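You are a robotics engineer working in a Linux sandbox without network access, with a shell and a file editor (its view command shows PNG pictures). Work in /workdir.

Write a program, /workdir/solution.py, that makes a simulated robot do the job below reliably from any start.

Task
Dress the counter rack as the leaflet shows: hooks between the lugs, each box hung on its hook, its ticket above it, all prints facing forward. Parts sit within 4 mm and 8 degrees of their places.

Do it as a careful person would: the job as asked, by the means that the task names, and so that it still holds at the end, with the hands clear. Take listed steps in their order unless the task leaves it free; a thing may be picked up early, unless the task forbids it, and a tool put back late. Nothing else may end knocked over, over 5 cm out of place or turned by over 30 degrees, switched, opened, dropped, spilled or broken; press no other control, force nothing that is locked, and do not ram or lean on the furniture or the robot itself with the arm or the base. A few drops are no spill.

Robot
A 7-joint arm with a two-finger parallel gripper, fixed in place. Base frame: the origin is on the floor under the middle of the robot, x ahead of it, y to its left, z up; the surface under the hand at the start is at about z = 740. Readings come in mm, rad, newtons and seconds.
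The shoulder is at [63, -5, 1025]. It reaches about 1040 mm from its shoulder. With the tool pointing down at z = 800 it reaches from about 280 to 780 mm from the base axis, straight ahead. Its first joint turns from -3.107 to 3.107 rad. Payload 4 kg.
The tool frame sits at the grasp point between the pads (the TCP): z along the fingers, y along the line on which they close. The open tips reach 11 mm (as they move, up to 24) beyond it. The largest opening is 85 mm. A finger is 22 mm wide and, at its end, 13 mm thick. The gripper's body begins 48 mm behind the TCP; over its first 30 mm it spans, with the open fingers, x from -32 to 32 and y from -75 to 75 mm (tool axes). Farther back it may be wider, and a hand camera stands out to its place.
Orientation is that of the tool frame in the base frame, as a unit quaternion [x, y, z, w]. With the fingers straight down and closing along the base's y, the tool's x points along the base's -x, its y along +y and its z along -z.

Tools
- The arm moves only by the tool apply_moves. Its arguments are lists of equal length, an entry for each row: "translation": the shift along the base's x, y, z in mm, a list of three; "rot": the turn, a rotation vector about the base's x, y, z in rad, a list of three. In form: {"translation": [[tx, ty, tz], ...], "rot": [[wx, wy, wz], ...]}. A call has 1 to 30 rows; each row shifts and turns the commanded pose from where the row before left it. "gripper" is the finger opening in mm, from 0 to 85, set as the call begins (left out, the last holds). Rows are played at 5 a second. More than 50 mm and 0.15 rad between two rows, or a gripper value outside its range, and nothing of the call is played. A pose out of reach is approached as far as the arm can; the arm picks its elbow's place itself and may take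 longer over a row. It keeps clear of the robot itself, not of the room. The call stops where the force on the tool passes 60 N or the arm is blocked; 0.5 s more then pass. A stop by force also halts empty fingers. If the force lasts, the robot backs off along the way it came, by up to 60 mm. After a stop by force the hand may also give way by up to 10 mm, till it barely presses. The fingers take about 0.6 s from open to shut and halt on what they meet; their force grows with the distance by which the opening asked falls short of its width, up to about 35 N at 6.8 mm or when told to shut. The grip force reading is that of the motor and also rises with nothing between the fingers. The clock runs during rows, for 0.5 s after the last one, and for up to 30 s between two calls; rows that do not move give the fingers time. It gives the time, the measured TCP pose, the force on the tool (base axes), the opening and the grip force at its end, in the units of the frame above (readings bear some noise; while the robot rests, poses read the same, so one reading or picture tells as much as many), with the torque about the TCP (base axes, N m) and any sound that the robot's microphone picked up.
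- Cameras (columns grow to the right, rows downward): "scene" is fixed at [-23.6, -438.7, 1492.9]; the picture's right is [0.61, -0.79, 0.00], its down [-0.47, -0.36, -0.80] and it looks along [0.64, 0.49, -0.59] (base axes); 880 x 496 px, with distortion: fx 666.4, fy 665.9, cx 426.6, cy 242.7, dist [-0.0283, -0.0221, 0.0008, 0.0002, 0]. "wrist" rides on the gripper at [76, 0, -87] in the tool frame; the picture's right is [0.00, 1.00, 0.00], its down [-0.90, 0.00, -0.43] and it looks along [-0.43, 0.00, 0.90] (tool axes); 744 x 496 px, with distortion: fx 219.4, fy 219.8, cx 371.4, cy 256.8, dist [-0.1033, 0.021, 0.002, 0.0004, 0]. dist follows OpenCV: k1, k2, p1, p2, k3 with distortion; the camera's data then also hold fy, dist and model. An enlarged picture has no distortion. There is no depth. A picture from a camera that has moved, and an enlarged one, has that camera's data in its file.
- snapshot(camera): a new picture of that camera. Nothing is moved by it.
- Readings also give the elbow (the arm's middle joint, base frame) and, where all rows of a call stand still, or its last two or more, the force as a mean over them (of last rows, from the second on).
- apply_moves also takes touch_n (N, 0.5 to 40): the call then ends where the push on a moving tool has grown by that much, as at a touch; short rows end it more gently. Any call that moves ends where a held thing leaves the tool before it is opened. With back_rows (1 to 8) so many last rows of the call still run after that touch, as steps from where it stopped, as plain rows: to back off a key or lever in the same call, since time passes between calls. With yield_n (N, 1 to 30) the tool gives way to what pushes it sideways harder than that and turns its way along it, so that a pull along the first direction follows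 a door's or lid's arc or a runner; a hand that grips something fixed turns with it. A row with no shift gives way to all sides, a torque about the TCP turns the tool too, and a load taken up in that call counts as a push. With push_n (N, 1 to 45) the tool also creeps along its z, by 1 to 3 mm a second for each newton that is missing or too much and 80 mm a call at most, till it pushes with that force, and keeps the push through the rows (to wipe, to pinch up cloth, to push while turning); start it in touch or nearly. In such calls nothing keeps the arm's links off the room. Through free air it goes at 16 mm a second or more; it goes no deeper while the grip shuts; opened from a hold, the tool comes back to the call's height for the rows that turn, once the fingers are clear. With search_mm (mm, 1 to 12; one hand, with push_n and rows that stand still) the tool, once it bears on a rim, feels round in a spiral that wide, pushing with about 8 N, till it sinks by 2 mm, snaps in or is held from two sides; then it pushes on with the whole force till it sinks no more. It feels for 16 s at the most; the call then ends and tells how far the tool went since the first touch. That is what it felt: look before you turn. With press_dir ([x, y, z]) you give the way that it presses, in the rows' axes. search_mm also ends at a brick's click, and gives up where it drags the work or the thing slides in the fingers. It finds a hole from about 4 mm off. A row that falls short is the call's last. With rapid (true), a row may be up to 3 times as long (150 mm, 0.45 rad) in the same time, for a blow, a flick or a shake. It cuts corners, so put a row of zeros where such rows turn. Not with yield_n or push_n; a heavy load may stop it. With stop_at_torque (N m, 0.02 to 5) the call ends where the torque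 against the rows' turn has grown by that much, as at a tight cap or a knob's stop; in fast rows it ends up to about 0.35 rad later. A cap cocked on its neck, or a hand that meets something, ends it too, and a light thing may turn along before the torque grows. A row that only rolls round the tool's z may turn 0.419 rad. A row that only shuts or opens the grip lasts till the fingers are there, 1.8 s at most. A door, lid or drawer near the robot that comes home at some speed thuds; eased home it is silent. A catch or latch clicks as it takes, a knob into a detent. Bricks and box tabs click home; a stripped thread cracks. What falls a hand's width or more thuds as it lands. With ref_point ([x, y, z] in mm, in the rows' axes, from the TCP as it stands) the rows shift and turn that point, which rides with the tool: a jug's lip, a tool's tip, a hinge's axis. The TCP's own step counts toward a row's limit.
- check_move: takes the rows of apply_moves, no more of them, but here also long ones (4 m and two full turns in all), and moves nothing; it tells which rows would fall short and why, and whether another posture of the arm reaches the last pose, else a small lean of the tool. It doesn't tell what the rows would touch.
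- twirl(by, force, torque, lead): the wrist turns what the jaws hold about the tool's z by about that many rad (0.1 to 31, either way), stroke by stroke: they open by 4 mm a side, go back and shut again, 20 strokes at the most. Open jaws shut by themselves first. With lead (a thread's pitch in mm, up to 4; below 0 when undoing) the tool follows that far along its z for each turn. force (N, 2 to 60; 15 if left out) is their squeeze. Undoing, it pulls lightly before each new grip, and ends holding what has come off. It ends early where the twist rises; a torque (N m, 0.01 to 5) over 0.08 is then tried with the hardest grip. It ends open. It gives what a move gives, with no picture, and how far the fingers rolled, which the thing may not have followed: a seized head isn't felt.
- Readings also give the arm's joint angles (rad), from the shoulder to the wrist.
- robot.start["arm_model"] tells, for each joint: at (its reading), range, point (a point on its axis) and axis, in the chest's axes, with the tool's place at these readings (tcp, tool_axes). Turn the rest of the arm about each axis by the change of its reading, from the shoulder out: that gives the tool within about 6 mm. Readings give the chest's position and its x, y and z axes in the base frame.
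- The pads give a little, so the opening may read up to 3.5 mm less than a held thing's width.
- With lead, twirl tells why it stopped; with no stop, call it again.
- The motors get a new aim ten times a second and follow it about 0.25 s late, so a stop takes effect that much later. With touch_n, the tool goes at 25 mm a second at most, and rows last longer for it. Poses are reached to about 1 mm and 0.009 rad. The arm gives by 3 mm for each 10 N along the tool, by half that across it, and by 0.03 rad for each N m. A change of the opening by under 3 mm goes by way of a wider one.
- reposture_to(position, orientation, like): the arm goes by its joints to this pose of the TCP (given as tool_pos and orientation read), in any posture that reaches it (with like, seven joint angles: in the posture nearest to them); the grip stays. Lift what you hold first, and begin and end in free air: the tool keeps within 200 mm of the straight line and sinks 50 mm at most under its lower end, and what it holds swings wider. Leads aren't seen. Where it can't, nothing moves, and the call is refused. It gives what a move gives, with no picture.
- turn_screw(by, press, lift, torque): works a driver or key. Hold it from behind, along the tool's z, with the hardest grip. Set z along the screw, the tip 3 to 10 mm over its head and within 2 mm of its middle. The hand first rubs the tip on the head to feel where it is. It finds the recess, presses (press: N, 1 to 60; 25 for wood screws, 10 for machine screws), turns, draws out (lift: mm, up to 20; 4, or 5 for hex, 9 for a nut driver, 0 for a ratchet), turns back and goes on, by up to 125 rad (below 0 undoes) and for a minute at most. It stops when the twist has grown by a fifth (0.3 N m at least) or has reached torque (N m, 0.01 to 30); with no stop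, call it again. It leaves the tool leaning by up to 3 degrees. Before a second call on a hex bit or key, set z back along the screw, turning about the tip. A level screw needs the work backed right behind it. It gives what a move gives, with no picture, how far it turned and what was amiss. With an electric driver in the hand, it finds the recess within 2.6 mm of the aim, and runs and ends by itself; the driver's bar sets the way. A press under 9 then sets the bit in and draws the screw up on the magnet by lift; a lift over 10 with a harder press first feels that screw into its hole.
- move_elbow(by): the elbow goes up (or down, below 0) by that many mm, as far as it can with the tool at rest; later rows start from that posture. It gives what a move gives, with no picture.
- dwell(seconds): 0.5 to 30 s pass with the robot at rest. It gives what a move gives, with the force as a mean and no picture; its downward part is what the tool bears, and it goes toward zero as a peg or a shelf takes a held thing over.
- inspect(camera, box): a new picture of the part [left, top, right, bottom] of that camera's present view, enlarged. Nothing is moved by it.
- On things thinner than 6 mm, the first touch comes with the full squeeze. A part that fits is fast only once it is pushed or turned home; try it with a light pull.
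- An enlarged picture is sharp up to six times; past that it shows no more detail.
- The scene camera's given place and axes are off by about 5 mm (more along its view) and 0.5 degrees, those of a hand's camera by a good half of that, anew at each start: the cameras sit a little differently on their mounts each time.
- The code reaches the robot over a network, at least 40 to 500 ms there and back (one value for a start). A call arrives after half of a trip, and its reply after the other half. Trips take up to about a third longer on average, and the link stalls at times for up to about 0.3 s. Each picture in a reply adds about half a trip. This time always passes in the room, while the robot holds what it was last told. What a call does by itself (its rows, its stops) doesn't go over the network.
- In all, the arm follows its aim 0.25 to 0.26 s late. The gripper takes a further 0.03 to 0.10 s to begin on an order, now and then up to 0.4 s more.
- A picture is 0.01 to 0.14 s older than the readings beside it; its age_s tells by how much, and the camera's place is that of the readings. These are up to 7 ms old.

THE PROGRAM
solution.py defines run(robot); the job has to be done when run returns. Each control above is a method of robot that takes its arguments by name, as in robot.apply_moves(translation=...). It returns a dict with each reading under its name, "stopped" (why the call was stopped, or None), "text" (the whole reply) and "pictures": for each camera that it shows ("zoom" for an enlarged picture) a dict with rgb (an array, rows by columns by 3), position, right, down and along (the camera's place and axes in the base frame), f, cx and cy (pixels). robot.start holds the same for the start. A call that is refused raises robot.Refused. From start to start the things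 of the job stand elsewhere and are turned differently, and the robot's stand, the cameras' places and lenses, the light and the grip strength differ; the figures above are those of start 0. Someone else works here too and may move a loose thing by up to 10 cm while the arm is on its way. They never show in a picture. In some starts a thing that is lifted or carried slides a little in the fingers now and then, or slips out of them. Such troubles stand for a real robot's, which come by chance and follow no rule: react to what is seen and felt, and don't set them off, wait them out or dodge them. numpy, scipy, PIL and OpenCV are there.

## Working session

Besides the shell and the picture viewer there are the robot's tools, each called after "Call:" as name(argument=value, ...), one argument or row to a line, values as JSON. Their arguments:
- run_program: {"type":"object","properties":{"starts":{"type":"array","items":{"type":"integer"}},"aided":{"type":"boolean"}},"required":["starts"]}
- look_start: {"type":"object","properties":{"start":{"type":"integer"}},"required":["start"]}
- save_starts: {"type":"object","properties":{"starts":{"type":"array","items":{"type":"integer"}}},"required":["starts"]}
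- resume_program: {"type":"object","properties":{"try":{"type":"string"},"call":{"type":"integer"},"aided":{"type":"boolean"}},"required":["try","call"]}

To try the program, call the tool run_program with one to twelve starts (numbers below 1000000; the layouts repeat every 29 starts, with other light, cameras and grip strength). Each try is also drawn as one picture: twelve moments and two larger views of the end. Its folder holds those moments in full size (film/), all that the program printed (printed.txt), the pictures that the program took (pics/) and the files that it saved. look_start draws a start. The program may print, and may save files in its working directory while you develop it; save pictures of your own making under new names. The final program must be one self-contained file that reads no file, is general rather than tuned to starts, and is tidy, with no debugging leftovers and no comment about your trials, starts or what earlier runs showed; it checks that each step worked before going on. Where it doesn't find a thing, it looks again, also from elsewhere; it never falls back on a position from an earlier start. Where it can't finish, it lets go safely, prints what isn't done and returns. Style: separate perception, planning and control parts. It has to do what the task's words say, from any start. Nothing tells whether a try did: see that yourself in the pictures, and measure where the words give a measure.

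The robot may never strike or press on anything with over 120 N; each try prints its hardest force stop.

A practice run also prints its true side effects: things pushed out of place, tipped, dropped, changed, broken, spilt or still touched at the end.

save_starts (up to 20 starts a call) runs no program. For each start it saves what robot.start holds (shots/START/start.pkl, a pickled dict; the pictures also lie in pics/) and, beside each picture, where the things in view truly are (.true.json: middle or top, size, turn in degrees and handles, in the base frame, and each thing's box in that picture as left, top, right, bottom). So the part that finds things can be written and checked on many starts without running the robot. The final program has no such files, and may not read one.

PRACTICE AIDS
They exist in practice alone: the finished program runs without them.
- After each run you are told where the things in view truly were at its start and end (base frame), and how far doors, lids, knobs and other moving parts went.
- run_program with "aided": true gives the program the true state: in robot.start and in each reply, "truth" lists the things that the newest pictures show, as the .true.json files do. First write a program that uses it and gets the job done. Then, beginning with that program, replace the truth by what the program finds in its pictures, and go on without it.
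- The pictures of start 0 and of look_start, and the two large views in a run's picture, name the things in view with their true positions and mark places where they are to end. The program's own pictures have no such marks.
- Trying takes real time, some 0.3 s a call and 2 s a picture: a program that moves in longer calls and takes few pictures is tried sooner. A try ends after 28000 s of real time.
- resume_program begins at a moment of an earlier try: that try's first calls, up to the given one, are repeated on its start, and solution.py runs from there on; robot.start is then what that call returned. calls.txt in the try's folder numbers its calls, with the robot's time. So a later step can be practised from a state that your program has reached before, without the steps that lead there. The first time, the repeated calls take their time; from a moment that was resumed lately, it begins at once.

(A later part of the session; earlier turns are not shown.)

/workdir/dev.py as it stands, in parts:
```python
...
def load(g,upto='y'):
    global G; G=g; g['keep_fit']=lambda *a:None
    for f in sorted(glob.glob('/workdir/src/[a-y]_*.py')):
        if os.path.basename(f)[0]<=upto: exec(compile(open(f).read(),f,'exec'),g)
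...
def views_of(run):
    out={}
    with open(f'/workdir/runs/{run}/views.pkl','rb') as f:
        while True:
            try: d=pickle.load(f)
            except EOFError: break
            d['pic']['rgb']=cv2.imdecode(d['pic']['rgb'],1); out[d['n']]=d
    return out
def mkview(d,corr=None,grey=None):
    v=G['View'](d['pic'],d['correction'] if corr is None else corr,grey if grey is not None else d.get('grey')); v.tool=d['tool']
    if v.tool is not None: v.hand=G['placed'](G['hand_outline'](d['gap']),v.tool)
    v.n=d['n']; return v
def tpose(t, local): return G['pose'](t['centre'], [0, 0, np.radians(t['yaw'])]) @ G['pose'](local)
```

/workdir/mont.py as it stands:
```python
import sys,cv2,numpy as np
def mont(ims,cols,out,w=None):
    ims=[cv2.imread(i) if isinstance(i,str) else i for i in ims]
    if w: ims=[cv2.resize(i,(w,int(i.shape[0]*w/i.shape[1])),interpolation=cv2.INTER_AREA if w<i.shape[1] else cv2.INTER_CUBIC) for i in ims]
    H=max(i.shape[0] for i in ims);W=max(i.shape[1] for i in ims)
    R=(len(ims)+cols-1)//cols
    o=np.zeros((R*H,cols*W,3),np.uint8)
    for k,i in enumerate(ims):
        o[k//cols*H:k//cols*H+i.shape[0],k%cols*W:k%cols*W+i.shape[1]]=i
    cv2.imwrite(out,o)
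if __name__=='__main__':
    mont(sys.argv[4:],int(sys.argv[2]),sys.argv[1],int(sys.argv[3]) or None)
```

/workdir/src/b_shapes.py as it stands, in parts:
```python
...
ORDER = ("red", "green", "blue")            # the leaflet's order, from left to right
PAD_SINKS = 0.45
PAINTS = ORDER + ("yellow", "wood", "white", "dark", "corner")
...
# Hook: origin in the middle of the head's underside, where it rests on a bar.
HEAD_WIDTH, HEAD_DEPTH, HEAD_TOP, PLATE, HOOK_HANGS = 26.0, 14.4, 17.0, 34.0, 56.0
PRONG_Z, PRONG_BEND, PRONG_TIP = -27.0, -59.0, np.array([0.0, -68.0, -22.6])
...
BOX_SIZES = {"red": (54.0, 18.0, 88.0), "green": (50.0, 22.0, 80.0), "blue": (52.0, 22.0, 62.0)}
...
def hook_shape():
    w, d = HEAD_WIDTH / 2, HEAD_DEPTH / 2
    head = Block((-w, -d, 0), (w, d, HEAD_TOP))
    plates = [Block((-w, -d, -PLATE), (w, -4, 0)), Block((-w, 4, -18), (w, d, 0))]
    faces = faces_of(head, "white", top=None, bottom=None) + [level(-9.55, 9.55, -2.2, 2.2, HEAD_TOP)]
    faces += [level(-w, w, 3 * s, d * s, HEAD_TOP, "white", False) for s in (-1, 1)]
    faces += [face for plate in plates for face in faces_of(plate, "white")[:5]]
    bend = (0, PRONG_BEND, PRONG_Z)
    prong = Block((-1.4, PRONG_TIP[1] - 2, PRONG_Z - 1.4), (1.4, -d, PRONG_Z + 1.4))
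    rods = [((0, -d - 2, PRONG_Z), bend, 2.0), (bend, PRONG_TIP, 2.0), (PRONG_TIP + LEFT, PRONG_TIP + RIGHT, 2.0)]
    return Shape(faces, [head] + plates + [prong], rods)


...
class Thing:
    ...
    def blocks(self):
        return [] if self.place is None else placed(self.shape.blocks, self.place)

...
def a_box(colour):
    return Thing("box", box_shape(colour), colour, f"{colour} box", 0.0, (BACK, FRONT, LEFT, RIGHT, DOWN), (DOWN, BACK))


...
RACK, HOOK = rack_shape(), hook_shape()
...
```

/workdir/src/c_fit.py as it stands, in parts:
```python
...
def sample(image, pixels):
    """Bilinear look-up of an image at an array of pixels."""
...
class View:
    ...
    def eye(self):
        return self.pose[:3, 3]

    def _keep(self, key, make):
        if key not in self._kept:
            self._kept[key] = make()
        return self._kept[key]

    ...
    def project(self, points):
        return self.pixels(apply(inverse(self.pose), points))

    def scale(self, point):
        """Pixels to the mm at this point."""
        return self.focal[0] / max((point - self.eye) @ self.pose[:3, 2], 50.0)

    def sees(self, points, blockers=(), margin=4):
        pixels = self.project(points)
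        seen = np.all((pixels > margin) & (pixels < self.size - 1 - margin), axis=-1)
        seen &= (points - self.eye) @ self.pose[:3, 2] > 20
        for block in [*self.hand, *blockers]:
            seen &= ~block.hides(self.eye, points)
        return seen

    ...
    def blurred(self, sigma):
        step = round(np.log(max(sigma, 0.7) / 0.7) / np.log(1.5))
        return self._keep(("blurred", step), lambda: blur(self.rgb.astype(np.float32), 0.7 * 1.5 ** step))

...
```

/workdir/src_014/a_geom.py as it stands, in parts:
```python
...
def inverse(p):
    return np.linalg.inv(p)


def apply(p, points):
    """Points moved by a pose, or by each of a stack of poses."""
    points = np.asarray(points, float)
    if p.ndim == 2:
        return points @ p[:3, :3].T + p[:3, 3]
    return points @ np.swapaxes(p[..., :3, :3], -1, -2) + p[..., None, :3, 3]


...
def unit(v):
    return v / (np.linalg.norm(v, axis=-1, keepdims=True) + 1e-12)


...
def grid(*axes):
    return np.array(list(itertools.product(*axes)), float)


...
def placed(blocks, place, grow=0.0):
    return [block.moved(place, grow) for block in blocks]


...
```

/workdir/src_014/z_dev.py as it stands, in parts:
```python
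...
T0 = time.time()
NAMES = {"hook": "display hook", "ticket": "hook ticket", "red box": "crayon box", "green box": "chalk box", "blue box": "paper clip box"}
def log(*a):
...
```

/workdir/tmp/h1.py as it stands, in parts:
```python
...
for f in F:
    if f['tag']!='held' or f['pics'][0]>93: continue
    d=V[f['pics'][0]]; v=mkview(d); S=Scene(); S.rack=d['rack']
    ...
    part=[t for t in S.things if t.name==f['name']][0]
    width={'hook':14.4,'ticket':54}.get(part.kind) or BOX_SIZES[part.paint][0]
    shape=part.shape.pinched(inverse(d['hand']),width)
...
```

View /workdir/tmp/m.jpg

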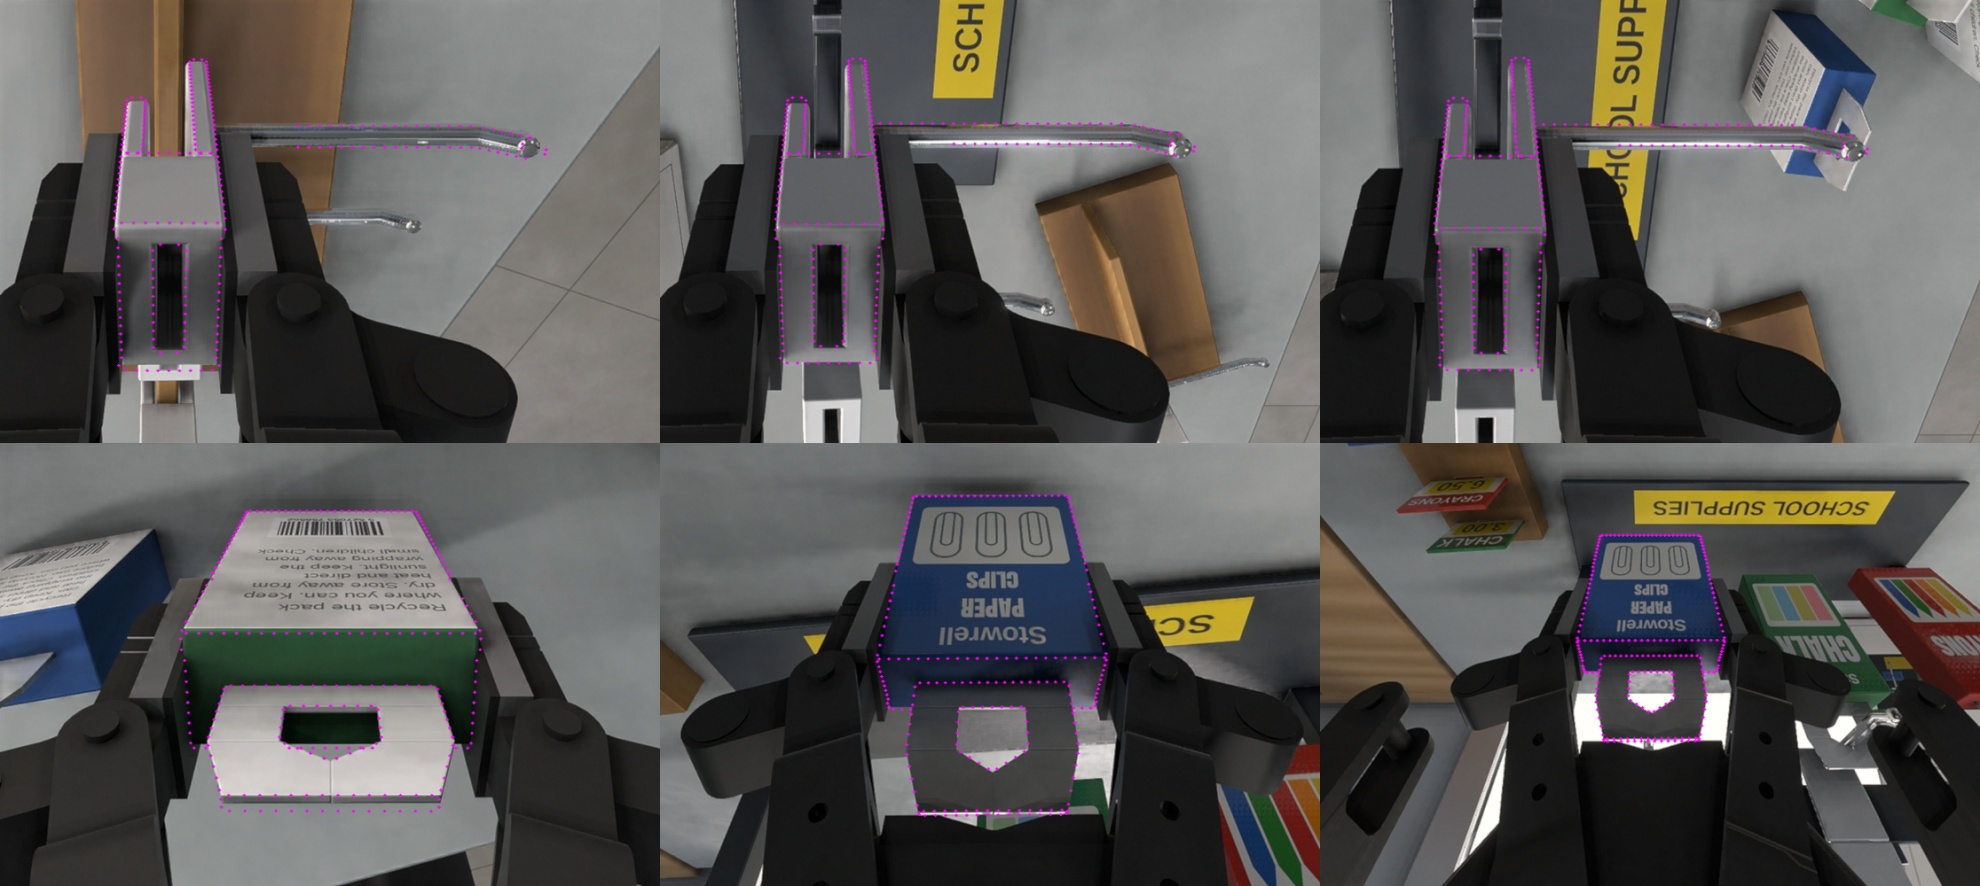

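```bash
cd /workdir && cat > tmp/g6.py <<'E'
import sys; sys.path.insert(0,'/workdir')
from dev import *
load(globals(),'e')
V=views_of('014_start2'); ims=[]
F=[]
with open(f'runs/014_start2/fits.pkl','rb') as f:
    while True:
        try: F.append(pickle.load(f))
        except EOFError: break
# rectify the side face of the hook (x = +-13) into its own y-z plane
for n in (21,26,31,22):
    v=mkview(V[n]); f=[f for f in F if f['pics']==[n] and 'hook' in f['name']][0]; place=f['place'] if n!=22 else f['guess']
    side=np.sign(apply(inverse(place),v.eye)[0])
    k=14; ys=np.arange(-14,14,1/k); zs=np.arange(22,-40,-1/k)
    P=np.array([[(13*side,y,z) for y in ys] for z in zs])
    img=sample(v.rgb,v.project(apply(place,P.reshape(-1,3))).reshape(len(zs),len(ys),2))[:,:,::-1].copy()
    img=cv2.convertScaleAbs(img,alpha=1.3)
    for y in (-7.5,-3.5,3.5,7.5):
        for z in np.arange(-38,22,2.): cv2.circle(img,(int((y+14)*k),int((22-z)*k)),1,(255,0,255),-1)
    for z in (17,0,-18,-34):
        for y in np.arange(-14,14,1.): cv2.circle(img,(int((y+14)*k),int((22-z)*k)),1,(0,255,255),-1)
    ims.append(img)
cv2.imwrite('tmp/m.jpg',np.hstack(ims))
E
python3 tmp/g6.py
```

```text
(no output)
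```

View /workdir/tmp/m.jpg

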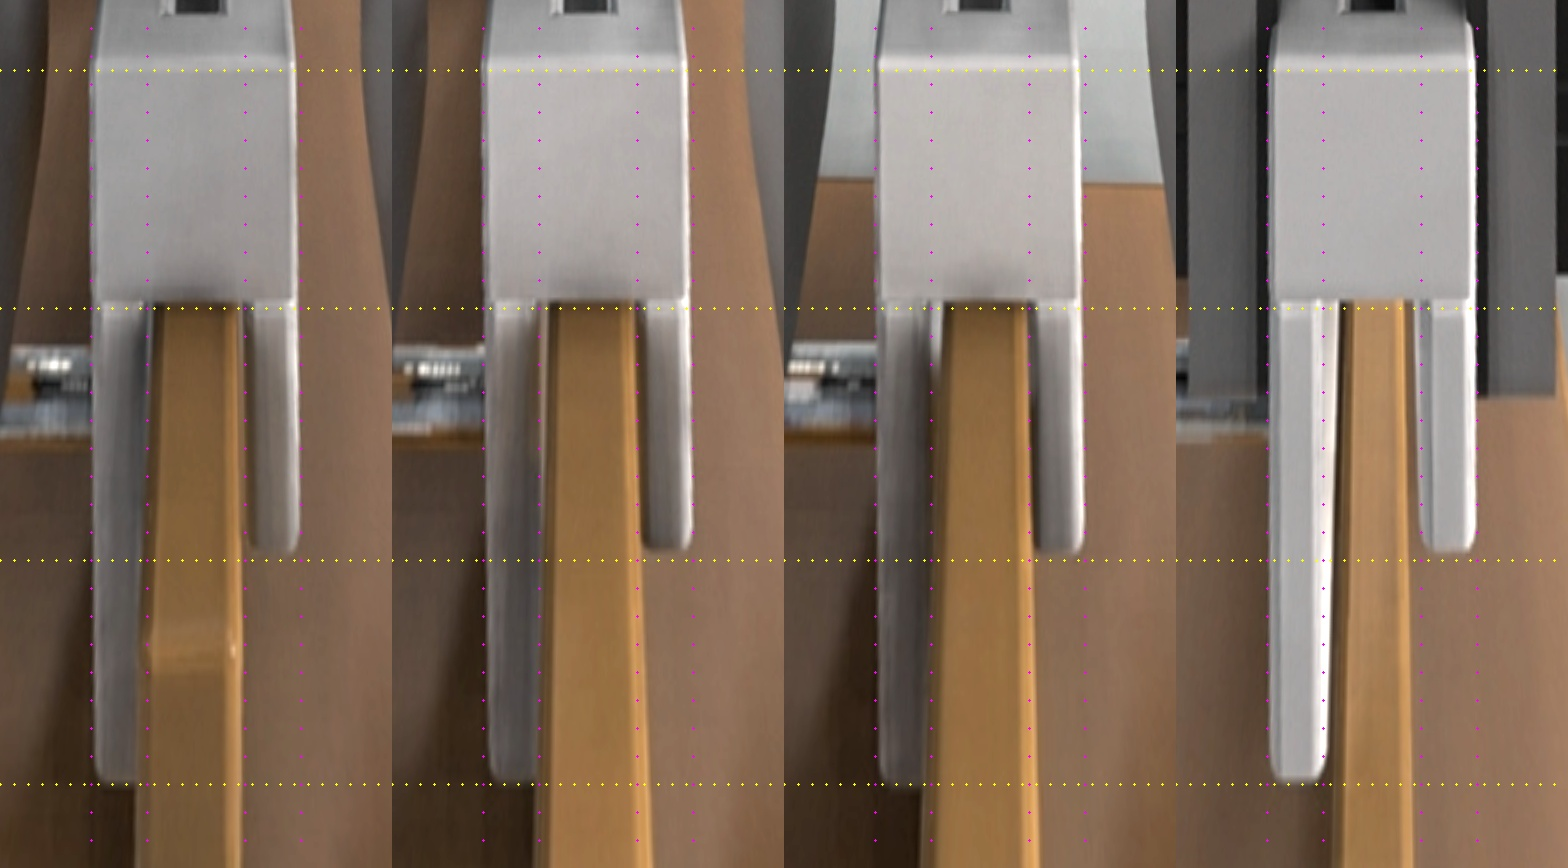

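```bash
cd /workdir && sed -i 's/HOOK_HANGS = 26.0, 14.4, 17.0/HOOK_HANGS = 26.0, 14.8, 17.0/; s/plates = \[Block((-w, -d, -PLATE), (w, -4, 0)), Block((-w, 4, -18), (w, d, 0))\]/plates = [Block((-w, -d, -PLATE), (w, 4 - d, 0)), Block((-w, d - 4, -18), (w, d, 0))]/' src/b_shapes.py && sed -i "s/'hook':14.4/'hook':14.8/; s/^run=/PAD_SINKS=float(sys.argv[1]); run=/; s/or f\['pics'\]\[0\]>93/or f['pics'][0]>int(sys.argv[2])/" tmp/h1.py && for p in 0.45 0.2 0; do echo $p; python3 tmp/h1.py $p 36 | cut -c1-140; done
```

```text
0.45
[22] left hook guess [-0.5 -0.2 -0.6] old [ 0.1 -0.2  0.6] new [-0.4 -0.3 -0.3] 0.62 0.87 0.5s
[23] left hook guess [-0.6  0.1  1. ] old [-0.9 -0.2  0.1] new [-0.5  0.   0.7] 0.66 0.88 0.5s
[27] middle hook guess [-1.   0.2 -0.3] old [-0.1  0.3  0.9] new [-0.7  0.3 -0. ] 0.74 0.84 0.4s
[28] middle hook guess [-0.5  0.2  1.5] old [0.4 0.2 1.8] new [-0.4  0.1  0.9] 0.64 0.91 0.4s
[32] right hook guess [-1.   0.1  0.3] old [-1.6  0.4 -0.5] new [-1.1  0.1  0.5] 0.73 0.86 0.4s
[33] right hook guess [-1.6 -0.3 -0.6] old [ 0.3 -0.3  1.6] new [-0.5 -0.4  0.5] 0.64 0.87 0.4s
[34] right hook guess [ 0.1 -0.2  1.4] old [ 0.5 -0.2  2.2] new [-1.  -0.2  0.3] 0.64 0.89 0.5s
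[35] right hook guess [ 0.8 -0.2  2.1] old [ 0.5 -0.1  1.6] new [-0.4 -0.3  0.5] 0.63 0.86 0.4s
0.2
[22] left hook guess [-0.5 -0.2 -0.6] old [ 0.1 -0.2  0.6] new [-0.6 -0.1 -0.2] 0.61 0.88 0.5s
[23] left hook guess [-0.6  0.1  1. ] old [-0.9 -0.2  0.1] new [-0.9  0.   0.1] 0.67 0.92 0.4s
[27] middle hook guess [-1.   0.2 -0.3] old [-0.1  0.3  0.9] new [-1.3  0.3 -0.5] 0.74 0.91 0.4s
[28] middle hook guess [-0.5  0.2  1.5] old [0.4 0.2 1.8] new [-0.6  0.1  0.6] 0.65 0.90 0.4s
[32] right hook guess [-1.   0.1  0.3] old [-1.6  0.4 -0.5] new [-1.2  0.2  0.4] 0.73 0.87 0.5s
[33] right hook guess [-1.6 -0.3 -0.6] old [ 0.3 -0.3  1.6] new [-0.8 -0.5 -0. ] 0.64 0.93 0.4s
[34] right hook guess [ 0.1 -0.2  1.4] old [ 0.5 -0.2  2.2] new [-1.1 -0.2  0.3] 0.64 0.93 0.4s
[35] right hook guess [ 0.8 -0.2  2.1] old [ 0.5 -0.1  1.6] new [-0.4 -0.2  0.7] 0.62 0.89 0.5s
0
[22] left hook guess [-0.5 -0.2 -0.6] old [ 0.1 -0.2  0.6] new [-0.5 -0.2 -0.3] 0.63 0.86 0.5s
[23] left hook guess [-0.6  0.1  1. ] old [-0.9 -0.2  0.1] new [-0.6 -0.   0.5] 0.66 0.90 0.5s
[27] middle hook guess [-1.   0.2 -0.3] old [-0.1  0.3  0.9] new [-1.4  0.3 -0.7] 0.74 0.90 0.5s
[28] middle hook guess [-0.5  0.2  1.5] old [0.4 0.2 1.8] new [-0.7  0.   0.2] 0.64 0.92 0.5s
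[32] right hook guess [-1.   0.1  0.3] old [-1.6  0.4 -0.5] new [-1.3  0.1  0.2] 0.73 0.87 0.5s
[33] right hook guess [-1.6 -0.3 -0.6] old [ 0.3 -0.3  1.6] new [-0.8 -0.5 -0. ] 0.64 0.95 0.5s
[34] right hook guess [ 0.1 -0.2  1.4] old [ 0.5 -0.2  2.2] new [-1.2 -0.2  0.3] 0.63 0.92 0.5s
[35] right hook guess [ 0.8 -0.2  2.1] old [ 0.5 -0.1  1.6] new [-0.6 -0.2  0.4] 0.62 0.88 0.4s
```

```bash
cd /workdir && sed -i 's/^PAD_SINKS = 0.45/PAD_SINKS = 0.35/' src/b_shapes.py && n=$(grep -n "SEEK green box" runs/014_start2/log.txt | head -1 | cut -d: -f1); sed -n "$n,+14p" runs/014_start2/log.txt | cut -c1-190
```

```text
SEEK green box False [(0.83, '[  85. -156.   80.] yaw -20 down [ 0.  0. -1.]'), (0.83, '[  85. -156.   80.] yaw 161 down [ 0.01  0.   -1.  ]'), (0.49, '[  74. -154.   80.] yaw 169 down [-0.0
      swing t=99.2 at [  85.6 -371.   198.8] miss [0.1 0.2 0. ] 0.007 F [ 0.3  0.1 -0.1] gap 85.2 [ 0.35  0.25 -0.01  2.05 -0.17  1.22  0.82] off 0.02 
      swing t=104.7 at [  71.8 -350.3  198.5] miss [-0.2  0.1 -0.2] 0.004 F [ 0.  -0.6  0.6] gap 85.2 [ 0.97  0.24 -0.02  2.08  0.31  1.17 -0.7 ] off 0.03 
      swing t=110.6 at [  63.2 -368.7  190.8] miss [ 0.6  0.  -0.4] 0.006 F [ 1.4  0.5 -0.1] gap 85.2 [ 0.35  0.19  0.01  2.15 -0.27  1.1   0.74] off 0.02 
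      swing t=116.1 at [ 174.8 -300.4  241.6] miss [ 0.5 -0.1 -0.1] 0.002 F [ 0.5 -0.5  0.9] gap 85.2 [-0.26  0.12  0.05  2.24 -0.85  1.03  2.19] off 0.05 
      picture 10 f=1134 real 105
    fit green box pics [10] score 0.69 sup 0.85 moved [-0.1  0.1 -0.4] [-0.2 -0.2  1. ] TRUE err [-0.5  0.4 -0. ] tilt 0/0
  print 0.002830057467103306
      swing t=124.3 at [  55.5 -370.4  188.4] miss [0.1 0.7 0.1] 0.004 F [ 0.4  0.  -0.7] gap 85.2 [ 0.31  0.15 -0.04  2.2  -0.29  1.05  0.7 ] off 0.08 
      swing t=129.7 at [  57.  -368.5  187.3] miss [ 0.3  0.3 -0. ] 0.001 F [ 0.4 -0.8  0. ] gap 85.2 [ 0.93  0.18 -0.06  2.16  0.26  1.08 -0.76] off 0.08 
      swing t=135.6 at [  56.8 -370.4  188.5] miss [-0.6 -0.1 -0.2] 0.004 F [-0.6 -0.9 -0.2] gap 85.2 [ 0.35  0.16  0.    2.19 -0.29  1.06  0.72] off 0.03 
      swing t=141.0 at [ 176.5 -299.2  241.5] miss [-0.6  0.4 -0.2] 0.006 F [-0.5 -0.2  0.4] gap 85.2 [-0.25  0.14  0.05  2.22 -0.84  1.05  2.19] off 0.05 
      picture 11 f=1125 real 123
    fit green box pics [11] score 0.64 sup 0.86 moved [-0.2 -0.6 -0.4] [ 0.5 -0.2 -0.2] TRUE err [-0.3  0.5 -0.1] tilt 0/0
  print 0.008525316010017624
```

```bash
cd /workdir && cat > tmp/h2.py <<'E'
import sys; sys.path.insert(0,'/workdir')
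from dev import *
load(globals(),'e')
N={"crayon box":"red","chalk box":"green","paper clip box":"blue"}; B={c:a_box(c) for c in ORDER}
R=[]
for run in sorted(os.listdir('runs'))[:24]:
    if not os.path.exists(f'runs/{run}/views.pkl'): continue
    V=views_of(run)
    for n,d in list(V.items())[:14]:
        if not d.get('truth'): continue
        d.setdefault('tool',None); d.setdefault('correction',np.eye(4))
        v=mkview(d); T={N[t['name']]:t for t in d['truth'] if t['name'] in N and t['tilt']<2}
        PL={c:tpose(t,(0,0,(BOX_SIZES[c][2]+26)/2-26)) for c,t in T.items()}
        rack=[b for t in d['truth'] if 'rack' in t['name'] for b in placed(RACK.blocks,tpose(t,(0,22.5,-95)))]
        for c,place in PL.items():
            bl=rack+[b for k,p in PL.items() if k!=c for b in placed(B[c].shape.blocks,p,1.5)]
            w,dd,h=B[c].shape.blocks[0].half
            for side in (-1,1):
                pts=apply(place,grid(np.linspace(-.8,.8,12)*w,[side*dd],np.linspace(-1.0,-.25,10)*h))
                facing=side*place[:3,1]@unit(v.eye-pts.mean(0)); pts=pts[v.sees(pts,bl)]
                if facing>.12 and len(pts)>50:
                    m=sample(v._keep('paints',v._paints)[PAINTS.index(c)],v.project(pts)).mean()
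                    R.append((ORDER.index(c),side,facing,m,v.scale(pts[0])))
R=np.array(R)
for c in range(3):
  for side in (-1,1):
    for lo,hi in ((.12,.2),(.2,.3),(.3,1)):
        r=R[(R[:,0]==c)&(R[:,1]==side)&(R[:,2]>lo)&(R[:,2]<=hi)]
        if len(r): print(ORDER[c],side,lo,len(r),np.percentile(r[:,3],[0,5,50,95,100]))
E
python3 tmp/h2.py
```

```text
red -1 0.12 9 [0.   0.01 0.02 0.04 0.04]
red -1 0.2 10 [0.02 0.02 0.13 0.18 0.19]
red -1 0.3 13 [0.22 0.25 0.42 0.48 0.49]
red 1 0.12 8 [0.   0.   0.   0.01 0.01]
red 1 0.2 6 [0.   0.   0.   0.15 0.2 ]
red 1 0.3 21 [0.   0.   0.   0.   0.03]
green -1 0.12 5 [0.01 0.01 0.19 0.74 0.87]
green -1 0.2 20 [0.05 0.05 0.17 0.26 0.29]
green -1 0.3 23 [0.08 0.1  0.31 0.44 0.62]
green 1 0.12 7 [0.  0.  0.  0.1 0.1]
green 1 0.2 14 [0.   0.   0.   0.01 0.02]
green 1 0.3 16 [0.   0.   0.   0.   0.02]
blue -1 0.12 4 [0.09 0.1  0.19 0.24 0.24]
blue -1 0.2 8 [0.19 0.19 0.28 0.76 1.  ]
blue -1 0.3 8 [0.34 0.36 0.56 0.72 0.76]
blue 1 0.12 12 [0.   0.   0.   0.11 0.21]
blue 1 0.2 10 [0.   0.   0.   0.04 0.06]
blue 1 0.3 25 [0.   0.   0.   0.   0.01]
```

```bash
cd /workdir && python3 - <<'E'
s=open('tmp/h2.py').read()
s=s.replace("m=sample(v._keep('paints',v._paints)[PAINTS.index(c)],v.project(pts)).mean()","col=sample(v.blurred(.7),v.project(pts))/v.grey; m=np.mean(1.5*(col[:,ORDER.index(c)]-col.mean(1))/col.max(1))")
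open('tmp/h2.py','w').write(s)
E
python3 tmp/h2.py
```

```text
red -1 0.12 9 [0.15 0.15 0.18 0.23 0.23]
red -1 0.2 10 [0.21 0.21 0.25 0.27 0.27]
red -1 0.3 13 [0.26 0.27 0.34 0.38 0.4 ]
red 1 0.12 8 [-0.03 -0.02  0.03  0.08  0.1 ]
red 1 0.2 6 [-0.05 -0.03  0.02  0.15  0.18]
red 1 0.3 21 [-0.05 -0.01  0.03  0.05  0.06]
green -1 0.12 5 [0.04 0.05 0.1  0.29 0.33]
green -1 0.2 20 [0.06 0.07 0.1  0.14 0.15]
green -1 0.3 23 [0.08 0.09 0.14 0.18 0.24]
green 1 0.12 7 [-0.01 -0.01 -0.    0.05  0.05]
green 1 0.2 14 [-0.01 -0.01 -0.    0.02  0.03]
green 1 0.3 16 [-0.02 -0.02 -0.    0.02  0.02]
blue -1 0.12 4 [0.12 0.12 0.15 0.22 0.23]
blue -1 0.2 8 [0.15 0.16 0.21 0.42 0.52]
blue -1 0.3 8 [0.23 0.24 0.28 0.4  0.41]
blue 1 0.12 12 [-0.03 -0.03  0.03  0.14  0.15]
blue 1 0.2 10 [-0.01 -0.01  0.01  0.06  0.07]
blue 1 0.3 25 [-0.06 -0.05 -0.02  0.04  0.05]
```

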